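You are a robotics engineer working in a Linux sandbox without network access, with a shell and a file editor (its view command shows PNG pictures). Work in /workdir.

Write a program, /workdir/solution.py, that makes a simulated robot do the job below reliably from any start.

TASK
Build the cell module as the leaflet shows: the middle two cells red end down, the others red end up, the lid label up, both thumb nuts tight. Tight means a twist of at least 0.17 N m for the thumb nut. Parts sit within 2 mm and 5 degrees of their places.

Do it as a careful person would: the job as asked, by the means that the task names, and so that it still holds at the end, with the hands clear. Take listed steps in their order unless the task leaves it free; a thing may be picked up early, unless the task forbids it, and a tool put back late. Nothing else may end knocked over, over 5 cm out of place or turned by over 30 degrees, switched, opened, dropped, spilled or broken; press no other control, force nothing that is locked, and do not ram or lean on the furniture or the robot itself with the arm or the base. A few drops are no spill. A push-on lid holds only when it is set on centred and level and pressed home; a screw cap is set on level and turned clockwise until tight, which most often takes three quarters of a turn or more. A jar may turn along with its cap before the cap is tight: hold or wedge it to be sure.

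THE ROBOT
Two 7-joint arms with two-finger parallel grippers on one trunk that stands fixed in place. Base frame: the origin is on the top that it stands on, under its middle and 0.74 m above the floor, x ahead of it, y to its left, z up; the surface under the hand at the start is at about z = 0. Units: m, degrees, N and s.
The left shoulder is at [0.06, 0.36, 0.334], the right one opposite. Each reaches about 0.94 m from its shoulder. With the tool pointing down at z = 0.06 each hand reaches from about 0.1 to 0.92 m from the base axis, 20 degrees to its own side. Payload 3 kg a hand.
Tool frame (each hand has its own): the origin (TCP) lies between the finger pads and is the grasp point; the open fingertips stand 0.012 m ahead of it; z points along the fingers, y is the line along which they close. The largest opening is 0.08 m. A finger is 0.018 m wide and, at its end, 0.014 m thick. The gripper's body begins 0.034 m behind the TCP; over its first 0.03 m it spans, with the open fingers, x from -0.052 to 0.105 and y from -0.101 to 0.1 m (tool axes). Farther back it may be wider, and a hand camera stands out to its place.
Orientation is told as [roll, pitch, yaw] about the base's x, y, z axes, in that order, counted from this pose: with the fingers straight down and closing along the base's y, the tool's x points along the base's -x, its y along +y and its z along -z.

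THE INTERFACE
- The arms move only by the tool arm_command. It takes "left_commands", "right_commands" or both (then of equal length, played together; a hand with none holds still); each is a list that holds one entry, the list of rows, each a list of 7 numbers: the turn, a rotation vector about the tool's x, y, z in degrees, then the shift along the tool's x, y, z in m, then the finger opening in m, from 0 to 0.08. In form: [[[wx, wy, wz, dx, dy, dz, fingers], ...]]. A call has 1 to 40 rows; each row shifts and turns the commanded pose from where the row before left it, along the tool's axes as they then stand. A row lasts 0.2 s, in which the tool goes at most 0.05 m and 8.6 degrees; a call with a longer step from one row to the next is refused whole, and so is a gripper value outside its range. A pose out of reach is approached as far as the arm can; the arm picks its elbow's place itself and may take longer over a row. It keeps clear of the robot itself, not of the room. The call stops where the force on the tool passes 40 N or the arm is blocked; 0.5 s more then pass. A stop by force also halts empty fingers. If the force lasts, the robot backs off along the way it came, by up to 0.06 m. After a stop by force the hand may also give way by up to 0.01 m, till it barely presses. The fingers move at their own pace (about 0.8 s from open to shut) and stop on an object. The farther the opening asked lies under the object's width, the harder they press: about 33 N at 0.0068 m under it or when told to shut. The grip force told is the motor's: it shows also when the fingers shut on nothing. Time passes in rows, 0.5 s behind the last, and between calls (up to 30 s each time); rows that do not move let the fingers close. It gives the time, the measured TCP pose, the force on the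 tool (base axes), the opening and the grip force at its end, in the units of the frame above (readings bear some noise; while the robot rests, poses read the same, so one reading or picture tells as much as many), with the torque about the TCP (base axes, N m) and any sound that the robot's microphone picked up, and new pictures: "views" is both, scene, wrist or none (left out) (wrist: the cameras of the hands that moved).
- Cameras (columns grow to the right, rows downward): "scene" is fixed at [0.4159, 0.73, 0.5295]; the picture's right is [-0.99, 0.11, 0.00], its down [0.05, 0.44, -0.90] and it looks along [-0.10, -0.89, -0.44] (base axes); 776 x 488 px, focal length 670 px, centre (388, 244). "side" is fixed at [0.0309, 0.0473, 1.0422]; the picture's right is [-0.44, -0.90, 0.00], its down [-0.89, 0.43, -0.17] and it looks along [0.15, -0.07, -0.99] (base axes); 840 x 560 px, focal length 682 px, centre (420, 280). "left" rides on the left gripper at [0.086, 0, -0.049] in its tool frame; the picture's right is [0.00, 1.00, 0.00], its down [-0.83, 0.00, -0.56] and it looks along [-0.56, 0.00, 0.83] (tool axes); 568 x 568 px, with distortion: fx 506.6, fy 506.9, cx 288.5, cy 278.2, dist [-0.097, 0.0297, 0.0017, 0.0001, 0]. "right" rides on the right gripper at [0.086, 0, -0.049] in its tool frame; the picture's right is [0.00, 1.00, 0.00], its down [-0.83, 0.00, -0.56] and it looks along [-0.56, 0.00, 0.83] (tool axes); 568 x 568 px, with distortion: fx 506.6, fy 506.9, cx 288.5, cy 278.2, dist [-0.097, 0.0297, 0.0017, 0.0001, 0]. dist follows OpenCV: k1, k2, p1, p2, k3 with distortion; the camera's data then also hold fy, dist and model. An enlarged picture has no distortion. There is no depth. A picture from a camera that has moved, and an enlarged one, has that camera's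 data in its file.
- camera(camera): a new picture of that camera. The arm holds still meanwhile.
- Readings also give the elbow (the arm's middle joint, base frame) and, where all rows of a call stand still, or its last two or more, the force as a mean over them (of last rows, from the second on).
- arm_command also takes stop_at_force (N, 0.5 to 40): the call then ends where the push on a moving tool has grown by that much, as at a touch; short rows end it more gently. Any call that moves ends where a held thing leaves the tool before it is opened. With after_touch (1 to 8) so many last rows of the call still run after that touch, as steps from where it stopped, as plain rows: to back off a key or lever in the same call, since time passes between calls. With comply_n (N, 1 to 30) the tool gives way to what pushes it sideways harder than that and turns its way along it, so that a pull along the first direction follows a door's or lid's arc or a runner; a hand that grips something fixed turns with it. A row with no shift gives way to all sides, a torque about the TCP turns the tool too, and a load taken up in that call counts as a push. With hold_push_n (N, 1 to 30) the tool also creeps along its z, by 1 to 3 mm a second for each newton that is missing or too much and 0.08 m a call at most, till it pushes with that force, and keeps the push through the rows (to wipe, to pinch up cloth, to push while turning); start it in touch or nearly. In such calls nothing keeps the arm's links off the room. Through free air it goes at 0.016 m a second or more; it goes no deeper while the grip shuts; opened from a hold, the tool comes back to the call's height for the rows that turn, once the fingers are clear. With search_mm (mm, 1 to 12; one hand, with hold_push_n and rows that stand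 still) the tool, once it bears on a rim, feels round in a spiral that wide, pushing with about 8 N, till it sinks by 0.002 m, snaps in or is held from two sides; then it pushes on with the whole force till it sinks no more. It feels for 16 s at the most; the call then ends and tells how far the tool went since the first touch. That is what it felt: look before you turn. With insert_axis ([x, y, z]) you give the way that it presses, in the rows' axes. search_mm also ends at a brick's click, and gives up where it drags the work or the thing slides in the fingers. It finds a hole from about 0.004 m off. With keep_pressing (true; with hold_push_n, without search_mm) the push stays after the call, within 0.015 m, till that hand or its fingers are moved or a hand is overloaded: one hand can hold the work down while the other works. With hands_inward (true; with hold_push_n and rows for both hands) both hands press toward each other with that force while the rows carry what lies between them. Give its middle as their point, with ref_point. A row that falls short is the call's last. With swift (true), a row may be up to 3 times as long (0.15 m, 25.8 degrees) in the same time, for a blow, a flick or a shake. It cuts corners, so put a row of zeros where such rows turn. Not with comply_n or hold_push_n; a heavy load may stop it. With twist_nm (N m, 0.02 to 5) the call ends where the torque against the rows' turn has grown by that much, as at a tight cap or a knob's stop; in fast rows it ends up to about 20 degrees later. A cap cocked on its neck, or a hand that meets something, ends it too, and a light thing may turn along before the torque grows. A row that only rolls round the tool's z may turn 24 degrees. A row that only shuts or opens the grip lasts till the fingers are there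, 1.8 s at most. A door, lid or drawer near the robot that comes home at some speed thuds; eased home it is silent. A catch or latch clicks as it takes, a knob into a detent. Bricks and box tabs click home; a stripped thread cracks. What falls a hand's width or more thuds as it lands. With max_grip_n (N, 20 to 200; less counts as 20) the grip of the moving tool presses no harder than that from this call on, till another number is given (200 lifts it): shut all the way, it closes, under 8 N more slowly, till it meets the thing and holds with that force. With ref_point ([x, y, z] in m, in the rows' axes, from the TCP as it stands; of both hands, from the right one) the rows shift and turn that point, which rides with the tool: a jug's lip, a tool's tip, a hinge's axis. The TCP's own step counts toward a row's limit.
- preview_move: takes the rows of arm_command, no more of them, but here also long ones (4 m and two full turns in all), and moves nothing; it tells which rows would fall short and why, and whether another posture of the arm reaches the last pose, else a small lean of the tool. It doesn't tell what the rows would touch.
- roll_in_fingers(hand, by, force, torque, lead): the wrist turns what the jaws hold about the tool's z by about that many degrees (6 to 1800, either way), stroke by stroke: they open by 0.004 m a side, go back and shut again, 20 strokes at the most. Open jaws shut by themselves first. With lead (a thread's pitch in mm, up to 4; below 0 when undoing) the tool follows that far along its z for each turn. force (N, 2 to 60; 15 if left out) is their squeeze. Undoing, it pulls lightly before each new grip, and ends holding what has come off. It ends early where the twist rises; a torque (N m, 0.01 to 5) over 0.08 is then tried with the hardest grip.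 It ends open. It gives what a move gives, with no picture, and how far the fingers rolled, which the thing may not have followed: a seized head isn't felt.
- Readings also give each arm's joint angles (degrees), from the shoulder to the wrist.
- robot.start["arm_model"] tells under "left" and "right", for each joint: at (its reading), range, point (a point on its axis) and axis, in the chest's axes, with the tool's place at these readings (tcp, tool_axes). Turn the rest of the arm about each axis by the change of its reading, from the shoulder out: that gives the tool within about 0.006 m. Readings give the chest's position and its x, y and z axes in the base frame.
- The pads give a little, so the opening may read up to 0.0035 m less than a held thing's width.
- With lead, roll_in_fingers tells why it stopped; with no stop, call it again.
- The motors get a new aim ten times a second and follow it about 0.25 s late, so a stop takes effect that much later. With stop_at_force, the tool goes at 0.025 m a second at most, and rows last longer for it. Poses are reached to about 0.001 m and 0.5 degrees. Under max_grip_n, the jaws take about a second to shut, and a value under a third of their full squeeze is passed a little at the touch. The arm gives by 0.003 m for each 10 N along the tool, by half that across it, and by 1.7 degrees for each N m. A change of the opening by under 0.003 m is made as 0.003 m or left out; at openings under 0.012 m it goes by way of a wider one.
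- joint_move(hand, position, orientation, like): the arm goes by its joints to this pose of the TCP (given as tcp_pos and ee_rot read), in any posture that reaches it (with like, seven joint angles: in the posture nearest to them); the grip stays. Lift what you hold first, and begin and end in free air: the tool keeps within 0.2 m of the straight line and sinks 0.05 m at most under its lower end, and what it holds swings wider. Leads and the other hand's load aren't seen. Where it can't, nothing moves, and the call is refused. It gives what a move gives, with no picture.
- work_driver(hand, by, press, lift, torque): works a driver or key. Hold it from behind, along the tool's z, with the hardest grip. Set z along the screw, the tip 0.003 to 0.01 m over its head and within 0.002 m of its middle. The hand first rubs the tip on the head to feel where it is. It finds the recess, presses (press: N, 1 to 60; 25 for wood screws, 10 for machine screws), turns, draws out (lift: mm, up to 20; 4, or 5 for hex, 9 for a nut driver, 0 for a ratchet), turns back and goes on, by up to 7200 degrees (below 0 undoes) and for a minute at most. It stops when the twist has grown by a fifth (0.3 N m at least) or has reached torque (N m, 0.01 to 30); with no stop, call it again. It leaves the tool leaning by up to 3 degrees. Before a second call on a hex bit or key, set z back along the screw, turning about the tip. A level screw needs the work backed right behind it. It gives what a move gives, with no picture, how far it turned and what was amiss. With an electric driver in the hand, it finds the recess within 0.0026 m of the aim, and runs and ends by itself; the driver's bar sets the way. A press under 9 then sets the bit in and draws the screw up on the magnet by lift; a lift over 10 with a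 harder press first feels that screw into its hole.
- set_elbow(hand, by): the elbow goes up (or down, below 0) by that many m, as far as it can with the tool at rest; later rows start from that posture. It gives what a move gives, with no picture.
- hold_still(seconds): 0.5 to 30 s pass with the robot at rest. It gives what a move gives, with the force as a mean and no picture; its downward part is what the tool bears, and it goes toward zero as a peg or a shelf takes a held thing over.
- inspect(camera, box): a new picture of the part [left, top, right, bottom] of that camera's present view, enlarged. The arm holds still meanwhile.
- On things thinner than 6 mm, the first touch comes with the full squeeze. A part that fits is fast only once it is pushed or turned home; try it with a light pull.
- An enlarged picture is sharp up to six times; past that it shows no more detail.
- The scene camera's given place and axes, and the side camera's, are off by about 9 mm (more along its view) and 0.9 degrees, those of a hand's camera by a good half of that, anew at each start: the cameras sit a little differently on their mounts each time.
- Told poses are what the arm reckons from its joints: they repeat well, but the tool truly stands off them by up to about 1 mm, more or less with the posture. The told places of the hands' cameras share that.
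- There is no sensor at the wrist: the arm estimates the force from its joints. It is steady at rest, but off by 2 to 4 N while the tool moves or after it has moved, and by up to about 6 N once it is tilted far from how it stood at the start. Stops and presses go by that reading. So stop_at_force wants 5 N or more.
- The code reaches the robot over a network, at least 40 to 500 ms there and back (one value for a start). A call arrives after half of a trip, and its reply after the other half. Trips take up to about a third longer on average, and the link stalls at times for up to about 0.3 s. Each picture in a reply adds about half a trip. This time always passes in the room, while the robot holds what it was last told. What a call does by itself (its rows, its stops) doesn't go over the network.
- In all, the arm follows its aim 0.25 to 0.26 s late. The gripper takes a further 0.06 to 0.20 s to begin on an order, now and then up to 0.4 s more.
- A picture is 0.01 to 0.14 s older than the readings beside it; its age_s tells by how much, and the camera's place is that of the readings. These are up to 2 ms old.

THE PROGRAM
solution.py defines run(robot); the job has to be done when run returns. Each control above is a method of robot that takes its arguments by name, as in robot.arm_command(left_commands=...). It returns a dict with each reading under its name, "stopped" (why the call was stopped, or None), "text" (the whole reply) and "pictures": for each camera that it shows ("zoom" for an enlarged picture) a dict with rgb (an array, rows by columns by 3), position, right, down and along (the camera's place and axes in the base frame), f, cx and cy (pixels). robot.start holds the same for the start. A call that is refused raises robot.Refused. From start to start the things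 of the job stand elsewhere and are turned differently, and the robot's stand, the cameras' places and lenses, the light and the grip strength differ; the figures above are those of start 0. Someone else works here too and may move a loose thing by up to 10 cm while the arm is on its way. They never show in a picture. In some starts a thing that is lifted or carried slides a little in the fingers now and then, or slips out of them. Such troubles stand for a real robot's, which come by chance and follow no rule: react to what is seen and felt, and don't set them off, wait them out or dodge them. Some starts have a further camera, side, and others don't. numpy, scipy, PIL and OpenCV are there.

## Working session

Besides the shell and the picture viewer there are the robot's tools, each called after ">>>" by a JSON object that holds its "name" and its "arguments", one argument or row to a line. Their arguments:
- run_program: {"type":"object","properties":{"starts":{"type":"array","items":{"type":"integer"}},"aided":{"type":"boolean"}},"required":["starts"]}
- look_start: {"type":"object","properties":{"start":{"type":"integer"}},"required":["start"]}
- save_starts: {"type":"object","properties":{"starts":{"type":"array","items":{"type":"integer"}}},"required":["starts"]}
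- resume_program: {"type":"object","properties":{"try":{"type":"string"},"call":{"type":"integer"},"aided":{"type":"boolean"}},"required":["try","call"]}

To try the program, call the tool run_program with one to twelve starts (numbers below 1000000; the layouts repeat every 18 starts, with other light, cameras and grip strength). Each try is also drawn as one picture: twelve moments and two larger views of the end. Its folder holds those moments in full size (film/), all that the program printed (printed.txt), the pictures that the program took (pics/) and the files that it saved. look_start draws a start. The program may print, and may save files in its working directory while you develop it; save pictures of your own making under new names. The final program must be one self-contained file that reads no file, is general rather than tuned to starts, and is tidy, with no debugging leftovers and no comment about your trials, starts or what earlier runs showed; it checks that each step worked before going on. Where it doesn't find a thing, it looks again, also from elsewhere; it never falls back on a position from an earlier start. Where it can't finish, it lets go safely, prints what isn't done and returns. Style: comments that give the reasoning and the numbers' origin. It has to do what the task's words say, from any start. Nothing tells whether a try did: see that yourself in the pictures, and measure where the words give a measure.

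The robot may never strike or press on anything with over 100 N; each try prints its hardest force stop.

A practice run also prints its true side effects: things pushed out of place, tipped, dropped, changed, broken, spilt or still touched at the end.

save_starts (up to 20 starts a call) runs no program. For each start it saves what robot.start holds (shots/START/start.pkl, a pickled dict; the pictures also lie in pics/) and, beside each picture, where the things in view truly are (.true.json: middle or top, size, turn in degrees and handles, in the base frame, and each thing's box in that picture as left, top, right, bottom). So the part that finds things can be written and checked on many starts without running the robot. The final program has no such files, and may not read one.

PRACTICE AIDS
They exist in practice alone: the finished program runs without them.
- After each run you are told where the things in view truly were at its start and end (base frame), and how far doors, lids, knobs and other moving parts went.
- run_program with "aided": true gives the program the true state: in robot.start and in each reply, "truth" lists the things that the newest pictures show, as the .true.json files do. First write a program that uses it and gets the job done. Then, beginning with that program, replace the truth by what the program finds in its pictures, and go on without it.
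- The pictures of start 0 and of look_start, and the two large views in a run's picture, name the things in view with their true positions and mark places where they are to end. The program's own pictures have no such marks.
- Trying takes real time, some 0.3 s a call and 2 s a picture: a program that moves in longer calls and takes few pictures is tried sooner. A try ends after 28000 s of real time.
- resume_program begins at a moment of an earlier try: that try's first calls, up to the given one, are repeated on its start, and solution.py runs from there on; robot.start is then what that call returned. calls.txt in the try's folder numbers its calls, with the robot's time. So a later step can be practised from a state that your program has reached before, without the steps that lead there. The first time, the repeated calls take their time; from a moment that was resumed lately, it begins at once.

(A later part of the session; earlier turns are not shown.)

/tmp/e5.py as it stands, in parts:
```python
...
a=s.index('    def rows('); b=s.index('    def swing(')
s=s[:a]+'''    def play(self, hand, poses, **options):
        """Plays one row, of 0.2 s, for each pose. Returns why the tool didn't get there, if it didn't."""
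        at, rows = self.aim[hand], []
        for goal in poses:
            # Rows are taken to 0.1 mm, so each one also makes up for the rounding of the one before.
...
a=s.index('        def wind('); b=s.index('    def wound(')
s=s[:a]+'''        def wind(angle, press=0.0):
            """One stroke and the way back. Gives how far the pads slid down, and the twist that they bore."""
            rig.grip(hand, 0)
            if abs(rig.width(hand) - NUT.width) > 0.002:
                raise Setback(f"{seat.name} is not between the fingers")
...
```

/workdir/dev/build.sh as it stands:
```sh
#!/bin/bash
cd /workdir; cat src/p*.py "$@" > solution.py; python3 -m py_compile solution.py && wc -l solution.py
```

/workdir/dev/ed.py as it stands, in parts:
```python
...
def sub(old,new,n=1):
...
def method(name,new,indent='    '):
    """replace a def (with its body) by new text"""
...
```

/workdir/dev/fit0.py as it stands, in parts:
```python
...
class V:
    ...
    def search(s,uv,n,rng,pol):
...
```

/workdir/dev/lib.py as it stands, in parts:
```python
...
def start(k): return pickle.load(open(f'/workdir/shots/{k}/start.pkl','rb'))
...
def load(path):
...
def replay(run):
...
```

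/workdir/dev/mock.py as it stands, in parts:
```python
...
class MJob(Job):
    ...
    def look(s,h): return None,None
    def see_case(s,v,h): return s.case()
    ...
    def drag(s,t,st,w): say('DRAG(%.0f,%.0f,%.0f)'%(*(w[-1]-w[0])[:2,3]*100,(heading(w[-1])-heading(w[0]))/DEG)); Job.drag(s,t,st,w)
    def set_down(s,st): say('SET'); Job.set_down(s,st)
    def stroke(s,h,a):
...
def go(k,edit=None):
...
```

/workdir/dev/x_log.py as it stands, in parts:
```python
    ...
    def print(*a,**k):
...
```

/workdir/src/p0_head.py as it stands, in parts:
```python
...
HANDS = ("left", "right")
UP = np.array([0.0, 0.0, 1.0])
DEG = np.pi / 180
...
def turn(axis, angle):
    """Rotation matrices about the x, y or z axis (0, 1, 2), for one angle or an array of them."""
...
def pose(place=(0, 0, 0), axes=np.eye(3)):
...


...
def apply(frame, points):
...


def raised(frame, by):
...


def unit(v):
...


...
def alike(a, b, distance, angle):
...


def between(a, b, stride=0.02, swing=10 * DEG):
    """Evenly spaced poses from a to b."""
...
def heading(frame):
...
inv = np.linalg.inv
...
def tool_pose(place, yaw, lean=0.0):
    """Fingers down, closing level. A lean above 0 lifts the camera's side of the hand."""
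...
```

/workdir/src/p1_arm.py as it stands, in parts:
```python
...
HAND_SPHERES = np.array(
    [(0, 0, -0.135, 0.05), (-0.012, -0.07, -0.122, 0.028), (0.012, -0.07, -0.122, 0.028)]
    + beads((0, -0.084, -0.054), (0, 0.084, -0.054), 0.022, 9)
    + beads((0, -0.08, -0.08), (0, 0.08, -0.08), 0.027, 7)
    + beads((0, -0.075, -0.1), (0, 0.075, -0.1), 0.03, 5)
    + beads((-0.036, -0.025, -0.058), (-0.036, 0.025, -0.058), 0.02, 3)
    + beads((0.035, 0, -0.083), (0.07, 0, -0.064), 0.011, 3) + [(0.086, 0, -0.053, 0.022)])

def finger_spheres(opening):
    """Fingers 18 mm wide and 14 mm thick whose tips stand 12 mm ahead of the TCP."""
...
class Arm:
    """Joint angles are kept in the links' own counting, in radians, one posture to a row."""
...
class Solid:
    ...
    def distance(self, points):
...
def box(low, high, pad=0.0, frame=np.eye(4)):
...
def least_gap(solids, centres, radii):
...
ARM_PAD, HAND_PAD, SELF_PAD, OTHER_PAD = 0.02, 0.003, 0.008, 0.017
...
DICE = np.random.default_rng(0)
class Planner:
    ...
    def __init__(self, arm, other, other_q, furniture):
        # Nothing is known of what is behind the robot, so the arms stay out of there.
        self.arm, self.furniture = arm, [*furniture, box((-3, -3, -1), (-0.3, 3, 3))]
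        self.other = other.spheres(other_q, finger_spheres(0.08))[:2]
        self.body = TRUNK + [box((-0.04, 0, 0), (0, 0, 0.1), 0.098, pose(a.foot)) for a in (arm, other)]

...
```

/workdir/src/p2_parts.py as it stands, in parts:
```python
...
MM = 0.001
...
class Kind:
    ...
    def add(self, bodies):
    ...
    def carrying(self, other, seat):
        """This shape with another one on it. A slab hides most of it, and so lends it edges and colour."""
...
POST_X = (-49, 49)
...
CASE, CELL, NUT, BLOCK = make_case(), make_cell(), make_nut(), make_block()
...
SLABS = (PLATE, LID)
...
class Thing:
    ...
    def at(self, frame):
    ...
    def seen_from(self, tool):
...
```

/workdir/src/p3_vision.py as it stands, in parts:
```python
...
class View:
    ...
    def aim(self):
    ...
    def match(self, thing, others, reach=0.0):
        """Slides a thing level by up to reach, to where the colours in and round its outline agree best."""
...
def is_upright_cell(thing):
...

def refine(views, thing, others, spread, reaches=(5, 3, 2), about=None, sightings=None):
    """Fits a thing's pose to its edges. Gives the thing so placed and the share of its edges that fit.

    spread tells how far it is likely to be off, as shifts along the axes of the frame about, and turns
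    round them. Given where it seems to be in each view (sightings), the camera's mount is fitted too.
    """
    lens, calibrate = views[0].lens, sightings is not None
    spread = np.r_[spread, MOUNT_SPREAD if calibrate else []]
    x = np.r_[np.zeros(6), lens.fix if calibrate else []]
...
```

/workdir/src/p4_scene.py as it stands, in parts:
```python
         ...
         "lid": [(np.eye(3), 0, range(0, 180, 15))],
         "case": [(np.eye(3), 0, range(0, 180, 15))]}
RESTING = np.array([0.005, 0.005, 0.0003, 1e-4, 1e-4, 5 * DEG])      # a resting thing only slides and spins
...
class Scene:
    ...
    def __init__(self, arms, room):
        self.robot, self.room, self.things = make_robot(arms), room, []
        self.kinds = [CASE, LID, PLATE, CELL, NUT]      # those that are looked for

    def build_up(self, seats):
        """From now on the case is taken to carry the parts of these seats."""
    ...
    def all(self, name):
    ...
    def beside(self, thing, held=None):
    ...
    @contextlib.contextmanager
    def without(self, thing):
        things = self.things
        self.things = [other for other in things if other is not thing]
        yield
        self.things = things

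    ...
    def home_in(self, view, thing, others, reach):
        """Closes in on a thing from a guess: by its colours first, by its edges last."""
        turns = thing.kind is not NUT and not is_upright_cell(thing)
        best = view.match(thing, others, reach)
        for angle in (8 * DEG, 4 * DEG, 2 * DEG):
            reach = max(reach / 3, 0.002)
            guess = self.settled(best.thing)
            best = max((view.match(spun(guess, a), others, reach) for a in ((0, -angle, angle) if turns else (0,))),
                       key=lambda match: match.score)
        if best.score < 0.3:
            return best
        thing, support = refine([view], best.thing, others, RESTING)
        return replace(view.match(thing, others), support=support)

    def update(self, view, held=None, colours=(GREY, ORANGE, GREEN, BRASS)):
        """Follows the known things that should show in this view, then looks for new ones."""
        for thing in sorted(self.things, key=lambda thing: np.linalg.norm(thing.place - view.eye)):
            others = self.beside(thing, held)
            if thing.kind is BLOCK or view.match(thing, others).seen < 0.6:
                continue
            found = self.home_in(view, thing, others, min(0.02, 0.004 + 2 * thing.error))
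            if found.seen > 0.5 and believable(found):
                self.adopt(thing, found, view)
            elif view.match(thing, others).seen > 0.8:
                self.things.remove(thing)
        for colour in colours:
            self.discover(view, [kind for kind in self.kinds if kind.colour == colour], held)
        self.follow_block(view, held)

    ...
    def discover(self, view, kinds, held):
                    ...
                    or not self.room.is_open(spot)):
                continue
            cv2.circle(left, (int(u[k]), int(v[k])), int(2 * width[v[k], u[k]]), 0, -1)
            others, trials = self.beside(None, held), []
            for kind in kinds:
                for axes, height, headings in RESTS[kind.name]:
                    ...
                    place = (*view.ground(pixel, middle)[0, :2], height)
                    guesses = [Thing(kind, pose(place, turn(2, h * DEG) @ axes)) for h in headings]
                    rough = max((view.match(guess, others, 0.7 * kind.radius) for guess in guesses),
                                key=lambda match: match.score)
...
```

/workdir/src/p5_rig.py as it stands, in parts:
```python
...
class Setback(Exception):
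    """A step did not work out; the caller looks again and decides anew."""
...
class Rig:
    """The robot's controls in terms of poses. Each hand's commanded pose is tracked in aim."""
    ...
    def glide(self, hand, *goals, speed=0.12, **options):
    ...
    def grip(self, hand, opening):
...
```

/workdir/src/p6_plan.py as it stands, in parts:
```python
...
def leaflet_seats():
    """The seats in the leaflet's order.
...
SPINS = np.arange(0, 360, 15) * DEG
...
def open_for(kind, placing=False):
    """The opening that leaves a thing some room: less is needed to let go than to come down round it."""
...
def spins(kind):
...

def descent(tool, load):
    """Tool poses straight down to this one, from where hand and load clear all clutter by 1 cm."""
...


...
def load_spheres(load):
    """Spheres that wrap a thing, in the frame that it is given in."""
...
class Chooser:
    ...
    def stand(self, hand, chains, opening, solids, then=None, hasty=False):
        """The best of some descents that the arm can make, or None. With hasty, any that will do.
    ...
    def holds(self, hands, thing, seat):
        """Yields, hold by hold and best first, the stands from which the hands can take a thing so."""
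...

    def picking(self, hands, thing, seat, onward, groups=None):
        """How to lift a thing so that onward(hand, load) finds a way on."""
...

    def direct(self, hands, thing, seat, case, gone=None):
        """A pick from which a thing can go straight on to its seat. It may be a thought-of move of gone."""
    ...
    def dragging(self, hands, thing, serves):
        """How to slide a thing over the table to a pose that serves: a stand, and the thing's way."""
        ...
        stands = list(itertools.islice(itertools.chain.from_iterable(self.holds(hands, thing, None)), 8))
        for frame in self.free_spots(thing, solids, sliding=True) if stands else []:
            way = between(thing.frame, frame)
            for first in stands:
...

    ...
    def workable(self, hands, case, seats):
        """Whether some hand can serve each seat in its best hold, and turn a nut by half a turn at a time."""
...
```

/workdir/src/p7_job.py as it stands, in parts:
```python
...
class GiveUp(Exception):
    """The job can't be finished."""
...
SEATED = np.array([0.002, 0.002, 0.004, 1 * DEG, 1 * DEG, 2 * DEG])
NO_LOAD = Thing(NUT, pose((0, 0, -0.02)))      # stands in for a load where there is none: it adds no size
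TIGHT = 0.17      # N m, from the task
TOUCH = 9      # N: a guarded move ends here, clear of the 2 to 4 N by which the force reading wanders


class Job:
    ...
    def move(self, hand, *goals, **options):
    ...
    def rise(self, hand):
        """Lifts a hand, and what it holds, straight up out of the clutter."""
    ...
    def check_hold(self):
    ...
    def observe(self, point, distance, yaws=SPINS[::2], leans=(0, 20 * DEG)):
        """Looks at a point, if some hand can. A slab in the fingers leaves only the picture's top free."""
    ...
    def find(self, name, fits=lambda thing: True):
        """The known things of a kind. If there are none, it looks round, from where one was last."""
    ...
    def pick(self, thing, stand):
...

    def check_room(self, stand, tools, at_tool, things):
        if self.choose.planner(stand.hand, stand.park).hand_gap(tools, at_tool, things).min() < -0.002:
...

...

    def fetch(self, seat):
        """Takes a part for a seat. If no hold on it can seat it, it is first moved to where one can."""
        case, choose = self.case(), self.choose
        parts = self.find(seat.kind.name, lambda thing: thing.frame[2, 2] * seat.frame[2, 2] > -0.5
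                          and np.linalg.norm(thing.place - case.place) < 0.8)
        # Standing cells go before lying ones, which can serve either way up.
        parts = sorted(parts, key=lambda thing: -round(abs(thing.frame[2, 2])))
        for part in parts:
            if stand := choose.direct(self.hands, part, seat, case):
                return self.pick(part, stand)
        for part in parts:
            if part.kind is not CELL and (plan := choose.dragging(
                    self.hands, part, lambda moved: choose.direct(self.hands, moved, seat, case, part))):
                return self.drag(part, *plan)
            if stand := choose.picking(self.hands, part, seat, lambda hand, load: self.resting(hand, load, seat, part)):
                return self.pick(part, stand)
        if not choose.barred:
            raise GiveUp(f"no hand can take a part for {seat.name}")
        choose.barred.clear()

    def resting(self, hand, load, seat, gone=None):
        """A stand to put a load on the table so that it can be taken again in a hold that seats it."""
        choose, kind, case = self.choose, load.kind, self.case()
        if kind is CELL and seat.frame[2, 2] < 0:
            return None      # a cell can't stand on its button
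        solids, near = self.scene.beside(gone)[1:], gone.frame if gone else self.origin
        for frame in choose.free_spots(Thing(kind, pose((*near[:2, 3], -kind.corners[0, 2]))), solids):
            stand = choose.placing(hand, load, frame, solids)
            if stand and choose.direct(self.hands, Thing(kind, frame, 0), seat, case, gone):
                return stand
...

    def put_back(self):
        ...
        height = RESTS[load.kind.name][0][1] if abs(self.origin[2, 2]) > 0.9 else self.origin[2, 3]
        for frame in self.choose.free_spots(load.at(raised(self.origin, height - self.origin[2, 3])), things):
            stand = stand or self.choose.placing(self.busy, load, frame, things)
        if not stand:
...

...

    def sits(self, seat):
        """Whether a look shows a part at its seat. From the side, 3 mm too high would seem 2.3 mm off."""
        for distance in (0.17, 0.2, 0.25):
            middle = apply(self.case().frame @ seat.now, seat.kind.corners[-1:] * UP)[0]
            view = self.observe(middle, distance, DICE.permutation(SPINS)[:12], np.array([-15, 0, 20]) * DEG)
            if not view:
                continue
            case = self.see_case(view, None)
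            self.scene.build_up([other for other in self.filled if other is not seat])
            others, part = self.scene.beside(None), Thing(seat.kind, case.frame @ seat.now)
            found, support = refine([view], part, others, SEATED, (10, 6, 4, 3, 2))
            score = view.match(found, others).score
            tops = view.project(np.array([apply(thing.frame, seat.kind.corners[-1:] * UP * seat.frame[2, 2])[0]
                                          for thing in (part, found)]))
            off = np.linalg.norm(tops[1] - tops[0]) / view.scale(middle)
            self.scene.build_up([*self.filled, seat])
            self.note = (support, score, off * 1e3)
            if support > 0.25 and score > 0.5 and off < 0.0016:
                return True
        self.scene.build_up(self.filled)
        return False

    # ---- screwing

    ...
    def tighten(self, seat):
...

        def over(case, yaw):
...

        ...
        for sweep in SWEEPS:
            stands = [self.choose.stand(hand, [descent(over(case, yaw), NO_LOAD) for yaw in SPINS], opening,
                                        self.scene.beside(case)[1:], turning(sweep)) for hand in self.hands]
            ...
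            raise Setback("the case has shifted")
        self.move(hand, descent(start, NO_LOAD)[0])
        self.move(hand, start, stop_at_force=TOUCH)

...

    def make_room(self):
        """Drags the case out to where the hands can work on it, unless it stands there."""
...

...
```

```bash
cd /workdir && cat dev/t_self.py | head -30; python3 - <<'E'
import pickle,glob
R=[r for f in glob.glob('/workdir/runs/011*/self.pkl') for r in pickle.load(open(f,'rb'))]
P=[r for r in R if r['k']=='prev']; print(len(P))
import collections,re
c=collections.Counter(re.sub(r'[\d.]+','#',r['txt'])[:230] for r in P)
for k,v in c.most_common(5): print(v,k)
E
```

```text
sys_argv=__import__('sys').argv; sys_argv.append('x')
exec(open('/workdir/dev/t_gap.py').read())
import re,collections
R=[]
for k in (3,7,13,4,9):
    for r in pickle.load(open(f'runs/011_start{k}/self.pkl','rb')): r['s']=k; R.append(r)
def mn(h,qs,oq):
    P=Planner(A[h],A[OTHER[h]],oq,[]); g=P.gap(qs,finger_spheres(.06),[])+SELF_PAD; return g
if len(sys_argv)<3:
  for r in R:
    if r['k']=='move' and r['why']:
        qs=np.linspace(r['a'],r['b'],30); g=mn(r['h'],qs,r['oq']); i=g.argmin()
        print(r['s'],r['h'][0],'C' if r['oq'][3]>-1 else 'F',r['why'][7:22],'i',i,'|',parts(r['h'],qs[i],r['oq'],.06,.04),'| END',parts(r['h'],r['b'],r['oq'],.06,.04))
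  ok=[(mn(r['h'],r['b'][None],r['oq'])[0],r) for r in R if r['k']=='move' and not r['why']]
  print(len(ok))
  for g,r in sorted(ok,key=lambda x:x[0])[:28]: print('ok',r['h'][0],parts(r['h'],r['b'],r['oq'],.06,.03),'qerr %.0f'%(np.abs(r['end']-r['b']).max()/DEG))
  print('qerr',sorted([round(np.abs(r['end']-r['b']).max()/DEG) for g,r in ok])[-25:])
217
172 every row is in reach
4 right hand would fall short: row #, #, #, #, #, #, #, #, #, #, #, #, #, #, #, #, #, #, #, #, #, #, #, #, #, #, #, #, #, #, #, #, # (row #: the arm would meet the robot's body; short by # m and # degrees; no clear posture reaches t
2 left hand would fall short: row #, #, #, #, #, #, #, #, #, #, #, #, #, #, #, #, #, #, #, #, #, #, #, #, #, #, #, #, #, #, #, #, # (row #: the arm would meet the robot's body; short by # m and # degrees; no clear posture reaches th
2 left hand would fall short: row #, #, #, #, #, #, #, #, #, #, #, #, #, #, #, #, #, #, #, #, #, #, #, #, #, #, #, #, #, # (row #: the arm would meet the robot's body; short by # m and # degrees; no clear posture reaches the last po
2 left hand would fall short: row #, #, #, #, #, #, #, #, #, #, #, #, #, #, #, #, #, #, #, #, #, #, #, #, #, #, #, #, #, #, #, #, #, # (row #: the arm would meet the robot's body; short by # m and # degrees; no clear posture reaches
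```

```bash
cd /workdir && cat > dev/x_base.py <<'E'


import pickle
def run(robot):
    rig=Rig(robot); out=[]
    def ok(h,tool,op):
        step=inv(rig.aim[h])@tool
        row=np.r_[Rotation.from_matrix(step[:3,:3]).as_rotvec(degrees=True),step[:3,3],op].tolist()
        t=robot.preview_move(**{h+'_commands':[[row]]})['text']
        return 'no clear posture' not in t and 'no posture' not in t, t
    foot=rig.arms['left'].foot; texts=set()
    for h in HANDS:
        for az,z,twist,lean,op in ([(a,.063,0,l,.037) for a in (-60,10) for l in (0,30,50,70,85)]+[(-60,.016,0,l,.037) for l in (0,30,50)]
                +[(-60,.063,180,0,.037),(-60,.063,180,-20,.037),(-60,.0135,90,0,.07),(-60,.0135,-90,0,.07),(-60,.063,90,0,.037),(-60,.063,90,50,.037),(-60,.063,45,60,.037),(-60,.063,-45,60,.037)]):
            def tool(r): return tool_pose(foot*(1,1,0)+(r*np.cos(az*DEG),r*np.sin(az*DEG),z),(az+twist)*DEG,lean*DEG)
            lo,hi=.07,.26
            good,t=ok(h,tool(hi),op)
            if good:
                for _ in range(6):
                    m=(lo+hi)/2; g,t=ok(h,tool(m),op); texts.add(t[:400] if len(texts)<6 else '')
                    lo,hi=(lo,m) if g else (m,hi)
            out.append(dict(h=h,az=az,z=z,twist=twist,lean=lean,op=op,r=hi if good else None,tool=tool(hi),t=t))
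    pickle.dump((out,texts),open('base.pkl','wb')); print(len(out))
E
dev/build.sh dev/x_base.py
```

```text
2058 solution.py
```

>>> {"name": "run_program", "arguments": {
  "starts": [12],
  "aided": true
}}

```text
start 12: the program ran to its end; ended at 54 s after 264 calls; force stops 0; side effects: none; picture: runs/015_start12/film.png
truly, at the start (base frame, m): cell case middle [0.1, 0.119, 0.051], turned 11.0 degrees; battery cell middle [0.119, 0.26, 0.035], turned 8.0 degrees; battery cell middle [0.243, 0.172, 0.041], turned -88.0 degrees; battery cell middle [0.291, 0.224, 0.041], turned -88.0 degrees; battery cell middle [0.245, 0.122, 0.041], turned -88.0 degrees; battery cell middle [0.293, 0.174, 0.041], turned -88.0 degrees; battery cell middle [0.401, 0.112, 0.035], turned -79.0 degrees; contact plate middle [0.183, -0.183, 0.004], turned -93.0 degrees; module lid middle [0.326, -0.216, 0.006], turned -103.0 degrees; thumb nut middle [0.268, 0.066, 0.007], turned 179.0 degrees; thumb nut middle [0.394, 0.023, 0.007], turned -71.0 degrees; leaflet middle [0.546, -0.013, 0.133], turned -86.0 degrees; cell block middle [0.268, 0.173, 0.012], turned -88.0 degrees
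truly, at the end (base frame, m): cell case middle [0.1, 0.119, 0.051], turned 11.0 degrees; battery cell middle [0.119, 0.26, 0.035], turned 8.0 degrees; battery cell middle [0.243, 0.172, 0.041], turned -88.0 degrees; battery cell middle [0.291, 0.224, 0.041], turned -88.0 degrees; battery cell middle [0.245, 0.122, 0.041], turned -88.0 degrees; battery cell middle [0.293, 0.174, 0.041], turned -88.0 degrees; battery cell middle [0.401, 0.112, 0.035], turned -79.0 degrees; contact plate middle [0.183, -0.183, 0.004], turned -93.0 degrees; module lid middle [0.326, -0.216, 0.006], turned -103.0 degrees; thumb nut middle [0.268, 0.066, 0.007], turned 179.0 degrees; thumb nut middle [0.394, 0.023, 0.007], turned -71.0 degrees; leaflet middle [0.546, -0.013, 0.133], turned -86.0 degrees; cell block middle [0.268, 0.173, 0.012], turned -88.0 degrees
42
```

```bash
cd /workdir && cat > dev/t_base.py <<'E'
exec(open('/workdir/dev/lib.py').read())
out,texts=pickle.load(open('runs/015_start12/base.pkl','rb'))
A={h:Arm(h,start(12)) for h in HANDS}
for t in list(texts)[:4]: print(t[:330])
for r in out:
    h=r['h']; F=finger_spheres(r['op']); S=np.vstack([HAND_SPHERES*(*A[h].mirror[6],1),F]); c=apply(r['tool'],S[:,:3])
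    b=box((-0.04,0,0),(0,0,0.1),0.098,pose(A['left'].foot)); g=b.distance(c)-S[:,3]-SELF_PAD; n=len(HAND_SPHERES)
    print(h[0],r['az'],r['z'],r['twist'],r['lean'],r['r'] and '%.0f'%(r['r']*1e3),'hand %.0f fingers %.0f'%(g[:n].min()*1e3,g[n:].min()*1e3) if r['r'] else r['t'][30:110])
E
python3 dev/t_base.py
```

```text
left hand would fall short: row 1 (row 1: joint 4 at its end (1 is at the shoulder); short by 0.154 m and 19.0 degrees; another posture of the arm reaches the last pose)
left hand would fall short: row 1 (row 1: the arm would meet the robot's body; short by 0.21 m and 26.0 degrees; no clear posture reaches the last pose from here; it does with the tool turned by [26.0, 15.0, 0.0] degrees about the base axes)
left hand would fall short: row 1 (row 1: joint 4 at its end (1 is at the shoulder); short by 0.159 m and 19.0 degrees; another posture of the arm reaches the last pose)
l -60 0.063 0 0 215 hand 2 fingers 101
l -60 0.063 0 30 129 hand -32 fingers 14
l -60 0.063 0 50 112 hand -13 fingers -4
l -60 0.063 0 70 112 hand 17 fingers -4
l -60 0.063 0 85 112 hand 37 fingers -4
l 10 0.063 0 0 210 hand -4 fingers 95
l 10 0.063 0 30 129 hand -32 fingers 14
l 10 0.063 0 50 109 hand -15 fingers -7
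l 10 0.063 0 70 109 hand 15 fingers -7
l 10 0.063 0 85 109 hand 34 fingers -7
l -60 0.016 0 0 215 hand 1 fingers 101
l -60 0.016 0 30 165 hand -11 fingers 49
l -60 0.016 0 50 129 hand -12 fingers 13
l -60 0.063 180 0 159 hand -1 fingers 45
l -60 0.063 180 -20 138 hand 2 fingers 23
l -60 0.0135 90 0 207 hand -6 fingers 39
l -60 0.0135 -90 0 210 hand -3 fingers 42
l -60 0.063 90 0 207 hand -4 fingers 55
l -60 0.063 90 50 204 hand -1 fingers 54
l -60 0.063 45 60 150 hand 27 fingers 16
l -60 0.063 -45 60 150 hand 25 fingers 16
r -60 0.063 0 0 213 hand -1 fingers 98
r -60 0.063 0 30 129 hand -32 fingers 14
r -60 0.063 0 50 112 hand -13 fingers -4
r -60 0.063 0 70 112 hand 17 fingers -4
r -60 0.063 0 85 109 hand 34 fingers -7
r 10 0.063 0 0 210 hand -4 fingers 95
r 10 0.063 0 30 None ow 1 (row 1: the arm is stretched; short by 0.083 m and 3.0 degrees; no clear po
r 10 0.063 0 50 None ow 1 (row 1: the arm would meet the other arm; short by 0.187 m and 11.0 degrees
r 10 0.063 0 70 None ow 1 (row 1: the arm is stretched; short by 0.182 m and 15.0 degrees; no clear p
r 10 0.063 0 85 None ow 1 (row 1: the arm is stretched; short by 0.217 m and 22.0 degrees; no clear p
r -60 0.016 0 0 213 hand -1 fingers 98
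r -60 0.016 0 30 165 hand -11 fingers 49
r -60 0.016 0 50 126 hand -15 fingers 10
r -60 0.063 180 0 174 hand 13 fingers 60
r -60 0.063 180 -20 138 hand 2 fingers 23
r -60 0.0135 90 0 210 hand -3 fingers 42
r -60 0.0135 -90 0 207 hand -6 fingers 39
r -60 0.063 90 0 207 hand -4 fingers 55
r -60 0.063 90 50 201 hand -4 fingers 51
r -60 0.063 45 60 150 hand 27 fingers 16
r -60 0.063 -45 60 None ow 1 (row 1: joint 5 at its end (1 is at the shoulder); short by 0.058 m and 10.
```

```bash
cd /workdir && cat dev/ed.py; cat dev/lg.sh; grep -h "sits" runs/013*/log.txt | awk '{print $3,$4,$5,$6,$7,$8,$9}' | awk '{printf "%s | ", $0} NR%5==0{print ""}' | cut -c1-220
```

```text
import glob
def sub(old,new,n=1):
    hits=[p for p in sorted(glob.glob('/workdir/src/p*.py')) if old in open(p).read()]
    assert len(hits)==1,(old[:80],hits)
    s=open(hits[0]).read(); assert s.count(old)==n,(old[:80],s.count(old)); open(hits[0],'w').write(s.replace(old,new))
def method(name,new,indent='    '):
    """replace a def (with its body) by new text"""
    import re
    pat=re.compile(r'^'+indent+r'def '+name+r'\(.*?(?=\n\n'+(indent+r'(?:def |@|# ---)|\n\n\n|\n?\Z' if indent else r'\n|\n?\Z')+')',re.S|re.M)
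    hits=[p for p in sorted(glob.glob('/workdir/src/p*.py')) if pat.search(open(p).read())]
    assert len(hits)==1,(name,hits)
    s=open(hits[0]).read(); assert len(pat.findall(s))==1,name
    open(hits[0],'w').write(pat.sub(lambda m:new.strip('\n'),s))
#!/bin/bash
# brief log
grep -v -E "   (load|case|held|lower True)" runs/$1/log.txt | cut -c1-${2:-190} | uniq -c | sed 's/^ *1 //; s/^ *//'
cell 1 True [0.6 0.88 0.89] #20 | cell 2 True [0.8 0.93 0.59] #23 | cell 3 True [0.69 0.86 0.46] #26 | cell 4 True [0.7 0.58 0.37] #29 | cell 5 True [0.71 0.94 0.16] #32 | 
cell 6 True [0.87 0.97 0.74] #35 | the plate True [0.63 0.95 0.23] #38 | the lid True [0.62 0.93 0.51] #41 | nut 1 True [0.63 0.88 0.43] #44 | nut 1 False [0.13 0. 1. ] | 
cell 1 True [0.6 0.94 0.41] #20 | cell 2 True [0.74 0.92 0.81] #23 | cell 3 True [0.76 0.9 0.62] #26 | cell 4 True [0.82 0.55 0.28] #29 | cell 5 True [0.75 0.94 0.5 ] | 
cell 6 True [0.83 0.86 0.39] #35 | the plate True [0.61 0.96 0.07] #38 | the lid True [0.56 0.98 0.22] #41 | nut 1 True [0.71 0.9 0.49] #44 | nut 1 False [0.17 0. 2.48] #48 | 
cell 1 False [0.26 0.74 2.59] #20 | cell 1 True [0.66 0.92 0.8 ] | cell 2 True [0.88 0.84 0.85] #23 | cell 3 True [0.88 0.89 0.2 ] | cell 4 True [0.78 0.76 0.41] #29 | 
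cell 5 True [0.85 0.96 0.57] #32 | cell 1 True [0.62 0.9 0.37] #16 | cell 2 True [0.86 0.73 0.73] #19 | cell 1 True [0.81 0.9 0.45] #20 | cell 2 True [0.62 0.74 0.74] #23 | 
cell 3 True [0.73 0.97 0.44] #26 | cell 4 True [0.88 0.56 0.55] #29 | cell 5 True [0.96 0.97 0.47] #34 | cell 6 True [0.63 0.7 0.68] #40 | the plate True [0.7 0.95 0.14] #43 | 
the lid True [0.59 0.98 0.35] #46 | nut 1 True [0.73 0.91 0.19] #49 | nut 1 True [0.62 0.87 0.08] #51 | nut 2 False [0.29 0.54 3.31] #59 | cell 1 True [0.52 0.86 0.66] #20 | 
cell 2 True [0.56 0.83 1.25] #23 | cell 3 True [0.6 0.91 0.44] #26 | cell 4 True [0.73 0.91 0.44] #29 | cell 5 True [0.62 0.73 0.44] #32 | cell 6 True [0.76 0.8 0.65] #35 | 
the plate True [0.66 0.96 0.07] #40 | the lid True [0.64 0.98 0.08] #47 | nut 1 True [0.54 0.87 0.6 ] | cell 1 True [0.56 0.93 0.43] #20 | cell 2 True [0.65 0.85 0.52] #23 | 
cell 3 True [0.68 0.91 0.72] #26 | cell 4 True [0.65 0.73 0.41] #29 | cell 5 True [0.75 0.98 0.5 ] | cell 6 True [0.7 0.91 0.34] #37 | the plate True [0.59 0.95 0.41] #44 | 
the lid True [0.57 0.85 0.2 ] | nut 1 True [0.71 0.92 0.21] #51 | nut 1 False [0.18 0. 3.46] #61 | 
```

```bash
cd /workdir && tail -5 dev/lib.py; cat > dev/t_sits.py <<'E'
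exec(open('/workdir/dev/lib.py').read())
import re
LIFTS=np.array([0,3,6,10,15,22])*MM
def worths(v,case,seat,others):
    out=[]
    for lift in LIFTS:
        part=Thing(seat.kind,raised(case.frame@seat.now,lift))
        found,support=refine([v],part,others,np.array([.0005,.0005,.0005,.3*DEG,.3*DEG,.3*DEG]),(3,2))
        m=v.match(found,others); out.append(support*m.score)
    return np.array(out)
for run in sys.argv[1:]:
    D=replay(run); D=D if isinstance(D,list) else D[0]
    for line in open(f'runs/{run}/log.txt'):
        m=re.search(r'sits (.*?) (True|False) .*#(\d+)',line)
        if not m: continue
        d=D[int(m[3])]; S=leaflet_seats(); i=[s.name for s in S].index(m[1]); v=d['v']
        if i>7: continue
        k=CASE
        for s in S[:i]: k=k.carrying(s.kind,s.frame)
        cs=[t for t in d['T'] if t.kind.name=='case']
        if not cs: continue
        rest=[t for t in d['T'] if t.kind.name!='case']
        full=k.carrying(S[i].kind,S[i].frame)
        case,sup=refine([v],Thing(full,cs[0].frame),rest,RESTING,(10,6,4,3,2))
        w=worths(v,case,S[i],[Thing(k,case.frame),*rest]); a=worths(v,case,S[i+1],[case,*rest])
        print(run[9:],m[1][-5:],m[2][0],np.round(w*100).astype(int),'absent next: %.0f'%(a.max()*100),a.argmax())
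E
python3 dev/t_sits.py 013_start12 013_start9 013_start17 013_start3 013_start0
```

```text
        d['L']=d['load'] and Thing(BYNAME[d['load'][0]],d['load'][1])
    return D,L
def bright(v): return (255*(v.rgb/255.)**.7).astype(np.uint8)
def crop(im,c,r,s=1):
    c=np.clip(np.round(c).astype(int),r,np.array(im.shape[1::-1])//s-r); return im[(c[1]-r)*s:(c[1]+r)*s,(c[0]-r)*s:(c[0]+r)*s]
12 ell 1 F [79 26 24 16 17 11] absent next: 3 5
9 ell 1 T [38 25 17 15 14 11] absent next: 3 0
9 ell 2 T [50 19 15 13 13  9] absent next: 3 5
9 ell 3 T [54 19 20 11 11  6] absent next: 0 0
9 ell 4 T [49  5 13  7  4  1] absent next: 0 0
9 ell 5 T [58 13 16 10 11  5] absent next: 0 0
9 ell 6 T [57 16 17  9  5  2] absent next: 2 5
9 plate T [57  2  6  2  1  1] absent next: 2 3
9 e lid T [43  8  6  9  3  6] absent next: 0 0
17 ell 1 T [35 19 16 11  8 10] absent next: 0 3
17 ell 2 T [60 28 16 12  9  6] absent next: 5 5
3 ell 1 T [64 31 20 25 20 16] absent next: 0 5
3 ell 2 T [50 20 18 14 10 10] absent next: 0 1
3 ell 3 T [73 19 24 21 11  7] absent next: 0 0
3 ell 4 T [49  7 14  6  2  0] absent next: 1 5
3 ell 5 T [72 18 21 16 12  7] absent next: 0 0
3 ell 6 T [40 16 18 13  3  2] absent next: 2 0
3 plate T [72 11  6  4  2  1] absent next: 3 2
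3 e lid T [57 12  7  9  6  5] absent next: 0 0
0 ell 1 T [33  9 15 10 10 12] absent next: 1 3
0 ell 2 T [63 30 23 14 11 12] absent next: 0 4
0 ell 3 T [52 10 12  9  4  4] absent next: 0 5
0 ell 4 T [41  7 12  6  2  1] absent next: 0 0
0 ell 5 T [70 20 28 12 10  5] absent next: 7 5
0 ell 6 T [64 28 17 22 18  9] absent next: 1 2
0 plate T [63 11  6  1  2  2] absent next: 2 2
0 e lid T [33 11  2 10  7  5] absent next: 0 0
```

```bash
cd /workdir && for r in runs/01[234]*; do grep -n -B3 -A2 -E "left the tool|not in the fingers" $r/log.txt | grep -E "PICK|left the|not in the f|lower|SET_D" | cut -c1-150 | sed "s|^|${r:5} |" | sed 's/q\[.*\]//' ; done | head -40
```

```text
012_start12 66:the case: the case is not in the fingers; trying again
013_start1 269:      left a move was stopped: stopped (left hand): the held thing left the tool; the commanded pose  [-51, 5, 0, -127, 0, 134, -7] [0, -30, 0, -1
013_start1 270:clearing the hands: a move was stopped: stopped (left hand): the held thing left the tool; the commanded pose is now the measured one; trying agai
013_start3 30-[333|67] PICK cellU (309.2,224.1,41.0) right yaw -120 lean 0  hold (-0.0,0.0,28.0) #30
013_start3 32:      ['stopped in row 4 (right hand): the held thing left the tool; the commanded pose is now the measured one']
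013_start3 33:cell 5: a move was stopped: stopped in row 4 (right hand): the held thing left the tool; the commanded pose is now the measured one; trying again
013_start3 34-[354|68] PICK cellU (103.3,122.4,35.0) right yaw -105 lean 0  hold (0.0,0.0,28.0) #31
013_start3 115-[766|92] PICK nut (428.7,11.9,-0.2) left yaw 15 lean 0  hold (0.0,0.0,13.5) #52
013_start3 117:      ['stopped in row 6 (left hand): the held thing left the tool; the commanded pose is now the measured one']
013_start3 118:nut 2: a move was stopped: stopped in row 6 (left hand): the held thing left the tool; the commanded pose is now the measured one; trying again
013_start3 119-[793|93] PICK nut (428.7,11.1,-0.0) left yaw 15 lean 0  hold (0.0,0.0,13.5) #54
013_start7 56-[428|95] PICK lid (227.6,-379.0,-0.1) right yaw -75 lean 40  hold (0.9,-0.0,22.3) #41
013_start7 58-[462|96] PICK lid (319.9,-389.8,-0.0) left yaw -75 lean 0  hold (0.0,0.0,13.5) #43
013_start7 59:the lid: the lid is not in the fingers; trying again
013_start7 60-[490|97] PICK lid (372.7,-462.7,-0.0) right yaw -73 lean 0  hold (0.0,0.0,13.5) #45
013_start7 108:      ['stopped in row 3 (left hand): the held thing left the tool; the commanded pose is now the measured one']
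013_start7 142:      ['stopped in row 3 (left hand): the held thing left the tool; the commanded pose is now the measured one']
013_start9 39-[365|76] PICK cellU (280.5,-33.1,35.0) right yaw -165 lean 0  hold (0.0,0.0,28.0) #33
013_start9 41:      ['stopped in row 4 (right hand): the held thing left the tool; the commanded pose is now the measured one']
013_start9 42:cell 6: a move was stopped: stopped in row 4 (right hand): the held thing left the tool; the commanded pose is now the measured one; trying again
013_start9 43-[389|79] PICK cellU (279.8,-33.6,35.0) right yaw -165 lean 0  hold (0.0,0.0,28.0) #35
013_start9 60-[455|85] SET_DOWN (230.0,-170.0,13.5) right yaw 180 lean -0  #39
013_start9 61:      right a move was stopped: stopped (right hand): the held thing left the tool; the commanded pose [126, 13, -84, -151, -155, 208, 54] [127, 10
013_start9 62:the plate: a move was stopped: stopped (right hand): the held thing left the tool; the commanded pose is now the measured one; trying again
013_start9 63-[473|87] PICK plate (238.1,-158.2,-0.0) left yaw 15 lean 0  hold (-15.0,0.0,13.5) #40
013_start9 65:      left a move was stopped: stopped (left hand): the held thing left the tool; the commanded pose  [-73, 10, 1, -132, 8, 160, -25] [-7, 11, -75,
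013_start9 66:the plate: a move was stopped: stopped (left hand): the held thing left the tool; the commanded pose is now the measured one; trying again
013_start9 67-[508|92] PICK plate (259.2,-219.0,-0.0) left yaw 178 lean 0  hold (-15.0,0.0,13.5) #42
013_start9 83-[593|99] PICK nut (283.6,14.7,-0.0) left yaw -60 lean 0  hold (0.0,-0.0,13.5) #48
013_start9 84:nut 1: the nut is not in the fingers; trying again
013_start9 85-[620|99] PICK nut (401.0,-59.5,-0.0) right yaw 45 lean 0  hold (0.0,-0.0,13.5) #49
013_start9 179:      left a move was stopped: stopped (left hand): the held thing left the tool; the commanded pose  [-34, -4, -18, -138, 5, 135, -12] [0, -30, 0
013_start9 180:clearing the hands: a move was stopped: stopped (left hand): the held thing left the tool; the commanded pose is now the measured one; trying agaigrep: runs/014_start3/log.txt: No such file or directory
```

```bash
cd /workdir && cp -r src bak/src_015 && cat > dev/e1.py <<'E'
exec(open('/workdir/dev/ed.py').read())
sub("(0, 0, 0.1), 0.098, pose(a.foot))","(0, 0, 0.1), 0.096, pose(a.foot))")
sub("[(0.086, 0, -0.053, 0.022)])","[(0.086, 0, -0.053, 0.024)])")
# case heading
sub('''"case": [(np.eye(3), 0, range(0, 180, 15))]}''','''"case": [(np.eye(3), 0, range(-90, 90, 15))]}''')
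sub('''# those that are looked for
''','''# those that are looked for
        self.bearing = 0.0       # the case's last heading: its ends look alike, but are filled in turn
''')
sub('''        """Follows the known things that should show in this view, then looks for new ones."""
''','''        """Follows the known things that should show in this view, then looks for new ones."""
        for case in self.all("case")[:1]:
            self.bearing = heading(case.frame)
''')
sub('''                    guesses = [Thing(kind, pose(place, turn(2, h * DEG) @ axes)) for h in headings]
''','''                    yaws = np.array(headings) * DEG + self.bearing * (kind.name == "case")
                    guesses = [Thing(kind, pose(place, turn(2, yaw) @ axes)) for yaw in yaws]
''')
sub('''    def without(self, thing):
        things = self.things
        self.things = [other for other in things if other is not thing]
''','''    def without(self, thing, *instead):
        things = self.things
        self.things = [other for other in things if other is not thing] + list(instead)
''')
method('grasps','''
def low_over(spot, floor, yaw, lean):
    """A tool pose whose fingertips' lower corner stays 1.5 mm above a floor."""
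    return tool_pose((*spot[:2], floor + 0.0015 + 0.012 * np.cos(lean) + 0.009 * abs(np.sin(lean))), yaw, lean)


def grasps(thing, seat):
    """Groups of tool poses that take a thing, best first. The poses of a group all give the same hold.

    With no seat, it is only to be slid about. The case is taken by a post, or else by the slab on them.
    """
    kind, place = thing.kind, thing.place
    floor = apply(thing.frame, kind.corners)[:, 2].min() + 0.0735 * (kind.name == "case")

    def along(by, yaws, lean):
        return [low_over(place - by * turn(2, yaw)[:, 0], floor, yaw, lean) for yaw in yaws]

    if is_upright_cell(thing):
        # Taken 7 mm under its top end, it can go deep into a pocket between other cells.
        for lean in np.r_[LEANS, 60 * DEG, 70 * DEG]:
            yield [tool_pose(place + UP * 0.028, yaw, lean) for yaw in SPINS]
    elif kind is CELL:
        lengthwise = np.arctan2(*thing.frame[1::-1, 2])
        if seat:
            # A lying cell is taken near the end that is to be on top, with the camera on that side.
            for lean in np.array([-20, -10, 0]) * DEG:
                yield along(0.024, [lengthwise + np.pi * (seat.frame[2, 2] > 0)], lean)
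        else:
            for lean, by, end in itertools.product(LEANS, (0, 0.024), (0, np.pi)):
                yield along(by, [lengthwise + end], lean)
    elif kind is NUT:
        for lean in LEANS:
            yield along(0, SPINS, lean)
    elif kind.width == CASE.width:
        for lean, x, askew in itertools.product(LEANS, POST_X, SPINS[::2]):
            yield [thing.frame @ tool_pose((x * MM, 0, 0.075), askew, lean)]
    else:
        choices = itertools.product(np.array([0, 15, -15, 30, -30, 42, -42, 48, -48]) * MM, LEANS)
        for by, lean in sorted(choices, key=lambda c: abs(c[0] - 0.002) / 0.015 + abs(c[1]) / (10 * DEG)):
            yield along(by, heading(thing.frame) + spins(kind), lean)
''',indent='')
sub('''    def picking(self, hands, thing, seat, onward, groups=None):''','''    def can_hold(self, hands, thing, gone=None):
        with self.scene.without(gone):
            return any(itertools.chain.from_iterable(self.holds(hands, thing, None)))

    def picking(self, hands, thing, seat, onward, groups=None):''')
method('free_spots','''
    def pushing(self, hands, thing, serves):
        """How to push a thing to a pose that serves: a stand behind it, and the tool's shift from there.

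        Pushed square on and through its middle by the flat of the shut fingers, it keeps its heading.
        """
        solids = self.scene.beside(thing)[1:]
        for distance, side in itertools.product(np.arange(0.04, 0.2, 0.03), SPINS[::6]):
            ahead = unit(turn(2, side) @ thing.frame[:3, 1] * (1, 1, 0))
            frame = pose(distance * ahead) @ thing.frame
            if not self.slides(thing, frame, solids):
                continue
            # The fingers, 9 to 14 mm thick that way, come down 20 mm behind it and push a little too far.
            back = ((apply(thing.frame, thing.kind.corners) - thing.place) @ ahead).min() - 0.02
            shift, yaws = pose((distance + 0.02) * ahead), np.arctan2(*ahead[1::-1]) + SPINS[::6]
            stands = (self.stand(hand, [descent(low_over(thing.place + back * ahead, 0, yaw, lean)) for yaw in yaws], 0,
                                 solids, lambda tool: np.r_[between(tool, shift @ tool), descent(shift @ tool)[::-1]])
                      for lean in LEANS for hand in hands)
            if (stand := next(filter(None, stands), None)) and serves(Thing(thing.kind, frame, 0)):
                return stand, shift
        return None

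    def room_round(self, thing, frames, solids):
        """The room that a thing would have at each of some poses."""
        shape = load_spheres(thing.at(np.eye(4)))
        return least_gap([*solids, self.scene.robot, *self.scene.room.solids], apply(frames, shape[:, :3]), shape[:, 3])

    def slides(self, thing, frame, solids):
        """Whether a thing's straight way over the table to a pose is free."""
        room = self.room_round(thing, between(thing.frame, frame), solids)
        return room.min() >= min(0.004, room[0]) and room[-1] > 0.01 and frame[0, 3] > 0.03

    def free_spots(self, thing, solids):
        """Poses on the bare table, near that of a thing, with room round them; the roomiest first."""
        points = self.scene.room.points[::3] + UP * thing.place[2]
        points = points[(np.linalg.norm(points - thing.place, axis=1) < 0.4) & (points[:, 0] > 0.1)]
        yaws = np.repeat([0] if spins_freely(thing) else np.arange(-60, 91, 30) * DEG, len(points))
        frames = pose(np.resize(points, (len(yaws), 3)), turn(2, yaws) @ thing.frame[:3, :3])
        # The arms have the most freedom well clear of their own columns and of the trunk.
        columns = [arm.foot for arm in self.rig.arms.values()] + [np.zeros(3)]
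        cramped = np.maximum(0, 0.26 - cdist(frames[:, :3, 3], columns).min(1))
        room, chosen = self.room_round(thing, frames, solids), []
        cost = (0.15 * np.linalg.norm(frames[:, :3, 3] - thing.place, axis=1) + 0.01 * np.abs(yaws)
                - np.minimum(room, 0.04) + 0.3 * cramped)
        for k in np.argsort(cost):
            if room[k] > 0.01 and not any(alike(frames[k], frame, 0.035, 40 * DEG) for frame in chosen):
                chosen.append(frames[k])
                yield frames[k]
''')
sub('''        for frame in self.free_spots(thing, solids, sliding=True) if stands else []:
''','''        spots = (frame for frame in itertools.islice(self.free_spots(thing, solids), 200)
                 if self.slides(thing, frame, solids))
        for frame in itertools.islice(spots, 24 if stands else 0):
''')
sub('''        for frame in choose.free_spots(Thing(kind, pose((*near[:2, 3], -kind.corners[0, 2]))), solids):
''','''        spots = choose.free_spots(Thing(kind, pose((*near[:2, 3], -kind.corners[0, 2]))), solids)
        for frame in itertools.islice(spots, 24):
''')
sub('''        for frame in self.choose.free_spots(load.at(raised(self.origin, height - self.origin[2, 3])), things):
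''','''        spots = self.choose.free_spots(load.at(raised(self.origin, height - self.origin[2, 3])), things)
        for frame in itertools.islice(spots, 24):
''')
sub('''def refine(views,''','''def spins_freely(thing):
    return thing.kind.is_round and abs(thing.frame[2, 2]) > 0.9


def refine(views,''')
sub("turns = thing.kind is not NUT and not is_upright_cell(thing)\n","turns = not spins_freely(thing)\n")
sub('''NO_LOAD = Thing(NUT, pose((0, 0, -0.02)))      # stands in for a load where there is none: it adds no size
''','')
sub('''def descent(tool, load):''','''NO_LOAD = Thing(NUT, pose((0, 0, -0.02)))      # stands in for a load where there is none: it adds no size


def descent(tool, load=NO_LOAD):''')
sub("descent(over(case, yaw), NO_LOAD)","descent(over(case, yaw))")
sub("descent(start, NO_LOAD)","descent(start)")
method('take','''
    def reach_for(self, thing, stand, opening):
        """Brings the fingers down at a thing, as a last look from above has it."""
        rig, hand = self.rig, stand.hand
        planned, self.busy = thing.frame, hand
        self.last_seen[thing.kind.name] = thing.place * (1, 1, 0)
        rig.grip(hand, opening)
        self.go(stand)
        self.look(hand)
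        if thing not in self.scene.things or np.linalg.norm(thing.place - planned[:3, 3]) > 0.012:
            raise Setback(f"the {thing.kind.name} is not where it was")
        tools = descent(thing.frame @ inv(planned) @ stand.work, thing.at(inv(stand.work) @ planned))
        self.check_room(stand, tools, finger_spheres(opening), self.scene.beside(thing)[1:])
        self.move(hand, tools[0])
        if rig.glide(hand, tools[-1], stop_at_force=TOUCH) and rig.tool(hand)[2, 3] > tools[-1][2, 3] + 0.003:
            self.choose.barred.append(stand)
            raise Setback(f"the fingers met something on the way to the {thing.kind.name}")

    def take(self, thing, stand):
        """Closes the fingers on a thing where it lies."""
        load = thing.seen_from(stand.work)
        self.reach_for(thing, stand, open_for(thing.kind))
        self.load, self.origin = load, thing.frame
        self.scene.things.remove(thing)
        self.rig.grip(stand.hand, 0)
        self.check_hold()
''')
sub('''    def check_room(self''','''    def push(self, thing, stand, shift):
        rig, hand = self.rig, stand.hand
        self.reach_for(thing, stand, 0)
        start, back = rig.aim[hand], pose(-0.008 * unit(shift[:3, 3]))
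        rig.glide(hand, shift @ start, stop_at_force=2 * TOUCH)
        self.move(hand, back @ rig.aim[hand])
        thing.frame, thing.error = rig.aim[hand] @ inv(start) @ thing.frame, 0.008
        self.rise(hand)
        self.look(hand)

    def check_room(self''')
method('fetch','''
    def fetch(self, seat):
        """Takes a part for a seat. If no hold on it can seat it, it is first moved to where one can."""
        case, choose, hands = self.case(), self.choose, self.hands
        parts = self.find(seat.kind.name, lambda thing: thing.frame[2, 2] * seat.frame[2, 2] > -0.5
                          and np.linalg.norm(thing.place - case.place) < 0.8)
        # Standing cells go before lying ones, which can serve either way up.
        parts = sorted(parts, key=lambda thing: -round(abs(thing.frame[2, 2])))
        for part in parts:
            if stand := choose.direct(hands, part, seat, case):
                return self.pick(part, stand)
        for part in parts:
            def serves(moved):
                return choose.direct(hands, moved, seat, case, part)

            slides = not is_upright_cell(part)
            if plan := slides and choose.dragging(hands, part, serves):
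                return self.drag(part, *plan)
            if stand := choose.picking(hands, part, seat, lambda hand, load: self.resting(hand, load, seat, part)):
                return self.pick(part, stand)
            if plan := slides and (choose.pushing(hands, part, serves)
                                   or choose.pushing(hands, part, lambda moved: choose.can_hold(hands, moved, part))):
                return self.push(part, *plan)
        # It may be the case that stands in the way.
        if not self.shift_case(parts[:1]):
            if not choose.barred:
                raise GiveUp(f"no hand can take a part for {seat.name}")
            choose.barred.clear()
''')
method('make_room','''
    def shift_case(self, parts):
        """Drags the case to where the hands can work on it and can take those parts. Tells whether it did."""
        case, choose = self.case(), self.choose

        def serves(moved):
            with self.scene.without(case, moved):
                return (all(choose.can_hold(self.hands, part) for part in parts)
                        and choose.workable(self.hands, moved, self.seats[len(self.done):]))

        if plan := choose.dragging(self.hands, case, serves):
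            self.drag(case, *plan)
        return bool(plan)

    def make_room(self):
        """Moves the case if it stands too close to something. Where it can't, a leaning hand may manage."""
        case = self.case()
        if not alike(case.frame, self.good_place, 0.01, 5 * DEG):
            if not self.choose.workable(self.hands, case, self.seats[len(self.done):]):
                slabs = [thing for thing in self.scene.things if thing.kind in SLABS]
                if self.shift_case([slab for slab in slabs if self.choose.can_hold(self.hands, slab)]) or self.shift_case([]):
                    return
            self.good_place = case.frame
''')
method('sits','''
    def sits(self, seat):
        """Whether a look from the side shows a part at its seat, rather than above it or nowhere.

        At its true height a part scores 0.3 to 0.8, 3 mm off it half of that, and if it is missing 0.1.
        """
        for distance in (0.17, 0.2, 0.25):
            self.scene.build_up([*self.filled, seat])
            middle = apply(self.case().frame @ seat.now, seat.kind.corners[-1:] * UP)[0]
            if view := self.observe(middle, distance, DICE.permutation(SPINS)[:12], np.array([-15, 0, 20]) * DEG):
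                case, worths = self.see_case(view, None), []
                self.scene.build_up([other for other in self.filled if other is not seat])
                for lift in np.array([0, 3, 6, 10, 15, 22]) * MM:
                    part = Thing(seat.kind, raised(case.frame @ seat.now, lift))
                    found, support = refine([view], part, self.scene.beside(None), SEATED / 4, (3, 2))
                    worths.append(support * view.match(found, self.scene.beside(None)).score)
                self.note = worths
                if worths[0] > max(0.18, 0.8 * max(worths)):
                    self.scene.build_up([*self.filled, seat])
                    return True
        self.scene.build_up(self.filled)
        return False
''')
E
python3 dev/e1.py && sed -i 's|    def set_down(s,st): say|    def push(s,t,st,w): say("PUSH%s(%.0f,%.0f)"%(st.hand[0],*w[:2,3]*100)); Job.push(s,t,st,w)\n    def set_down(s,st): say|' dev/mock.py && (python3 dev/mock.py "[0,6,8]" & python3 dev/mock.py "[11,12,15]"; wait)
```

```text
11 OK 17s jm 45 l:D l:D r:U l:U l:U r:U PUSHl(-7,6) l:plate@-15 l:lid l:nut l:nut
0 OK 19s jm 46 DRAG(3,0,60) l:case r:D r:D r:U r:U r:U r:U DRAG(14,5,30) l:plate/-10@-27 l:plate l:lid l:nut l:nut
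12 OK 12s jm 43 DRAG(16,-16,0) r:case r:D r:D l:U/60 r:U r:U r:U l:plate l:lid l:nut r:nut
6 OK 16s jm 48 r:D r:D r:U x r:U r:U r:U DRAG(19,-9,-60) l:plate/30@28 x l:plate l:lid r:nut DRAG(5,6,0) l:nut/30 r:nut
15 OK 13s jm 52 r:D r:D r:U r:U r:U DRAG(6,1,0) r:L r:L/-20 x x r:plate r:lid@-15 r:nut r:nut
8 OK 19s jm 47 r:D r:D r:U/-20 r:U r:U r:U r:plate/50@19 x X x l:lid l:nut DRAG(-1,0,0) l:nut/30 l:nut
```

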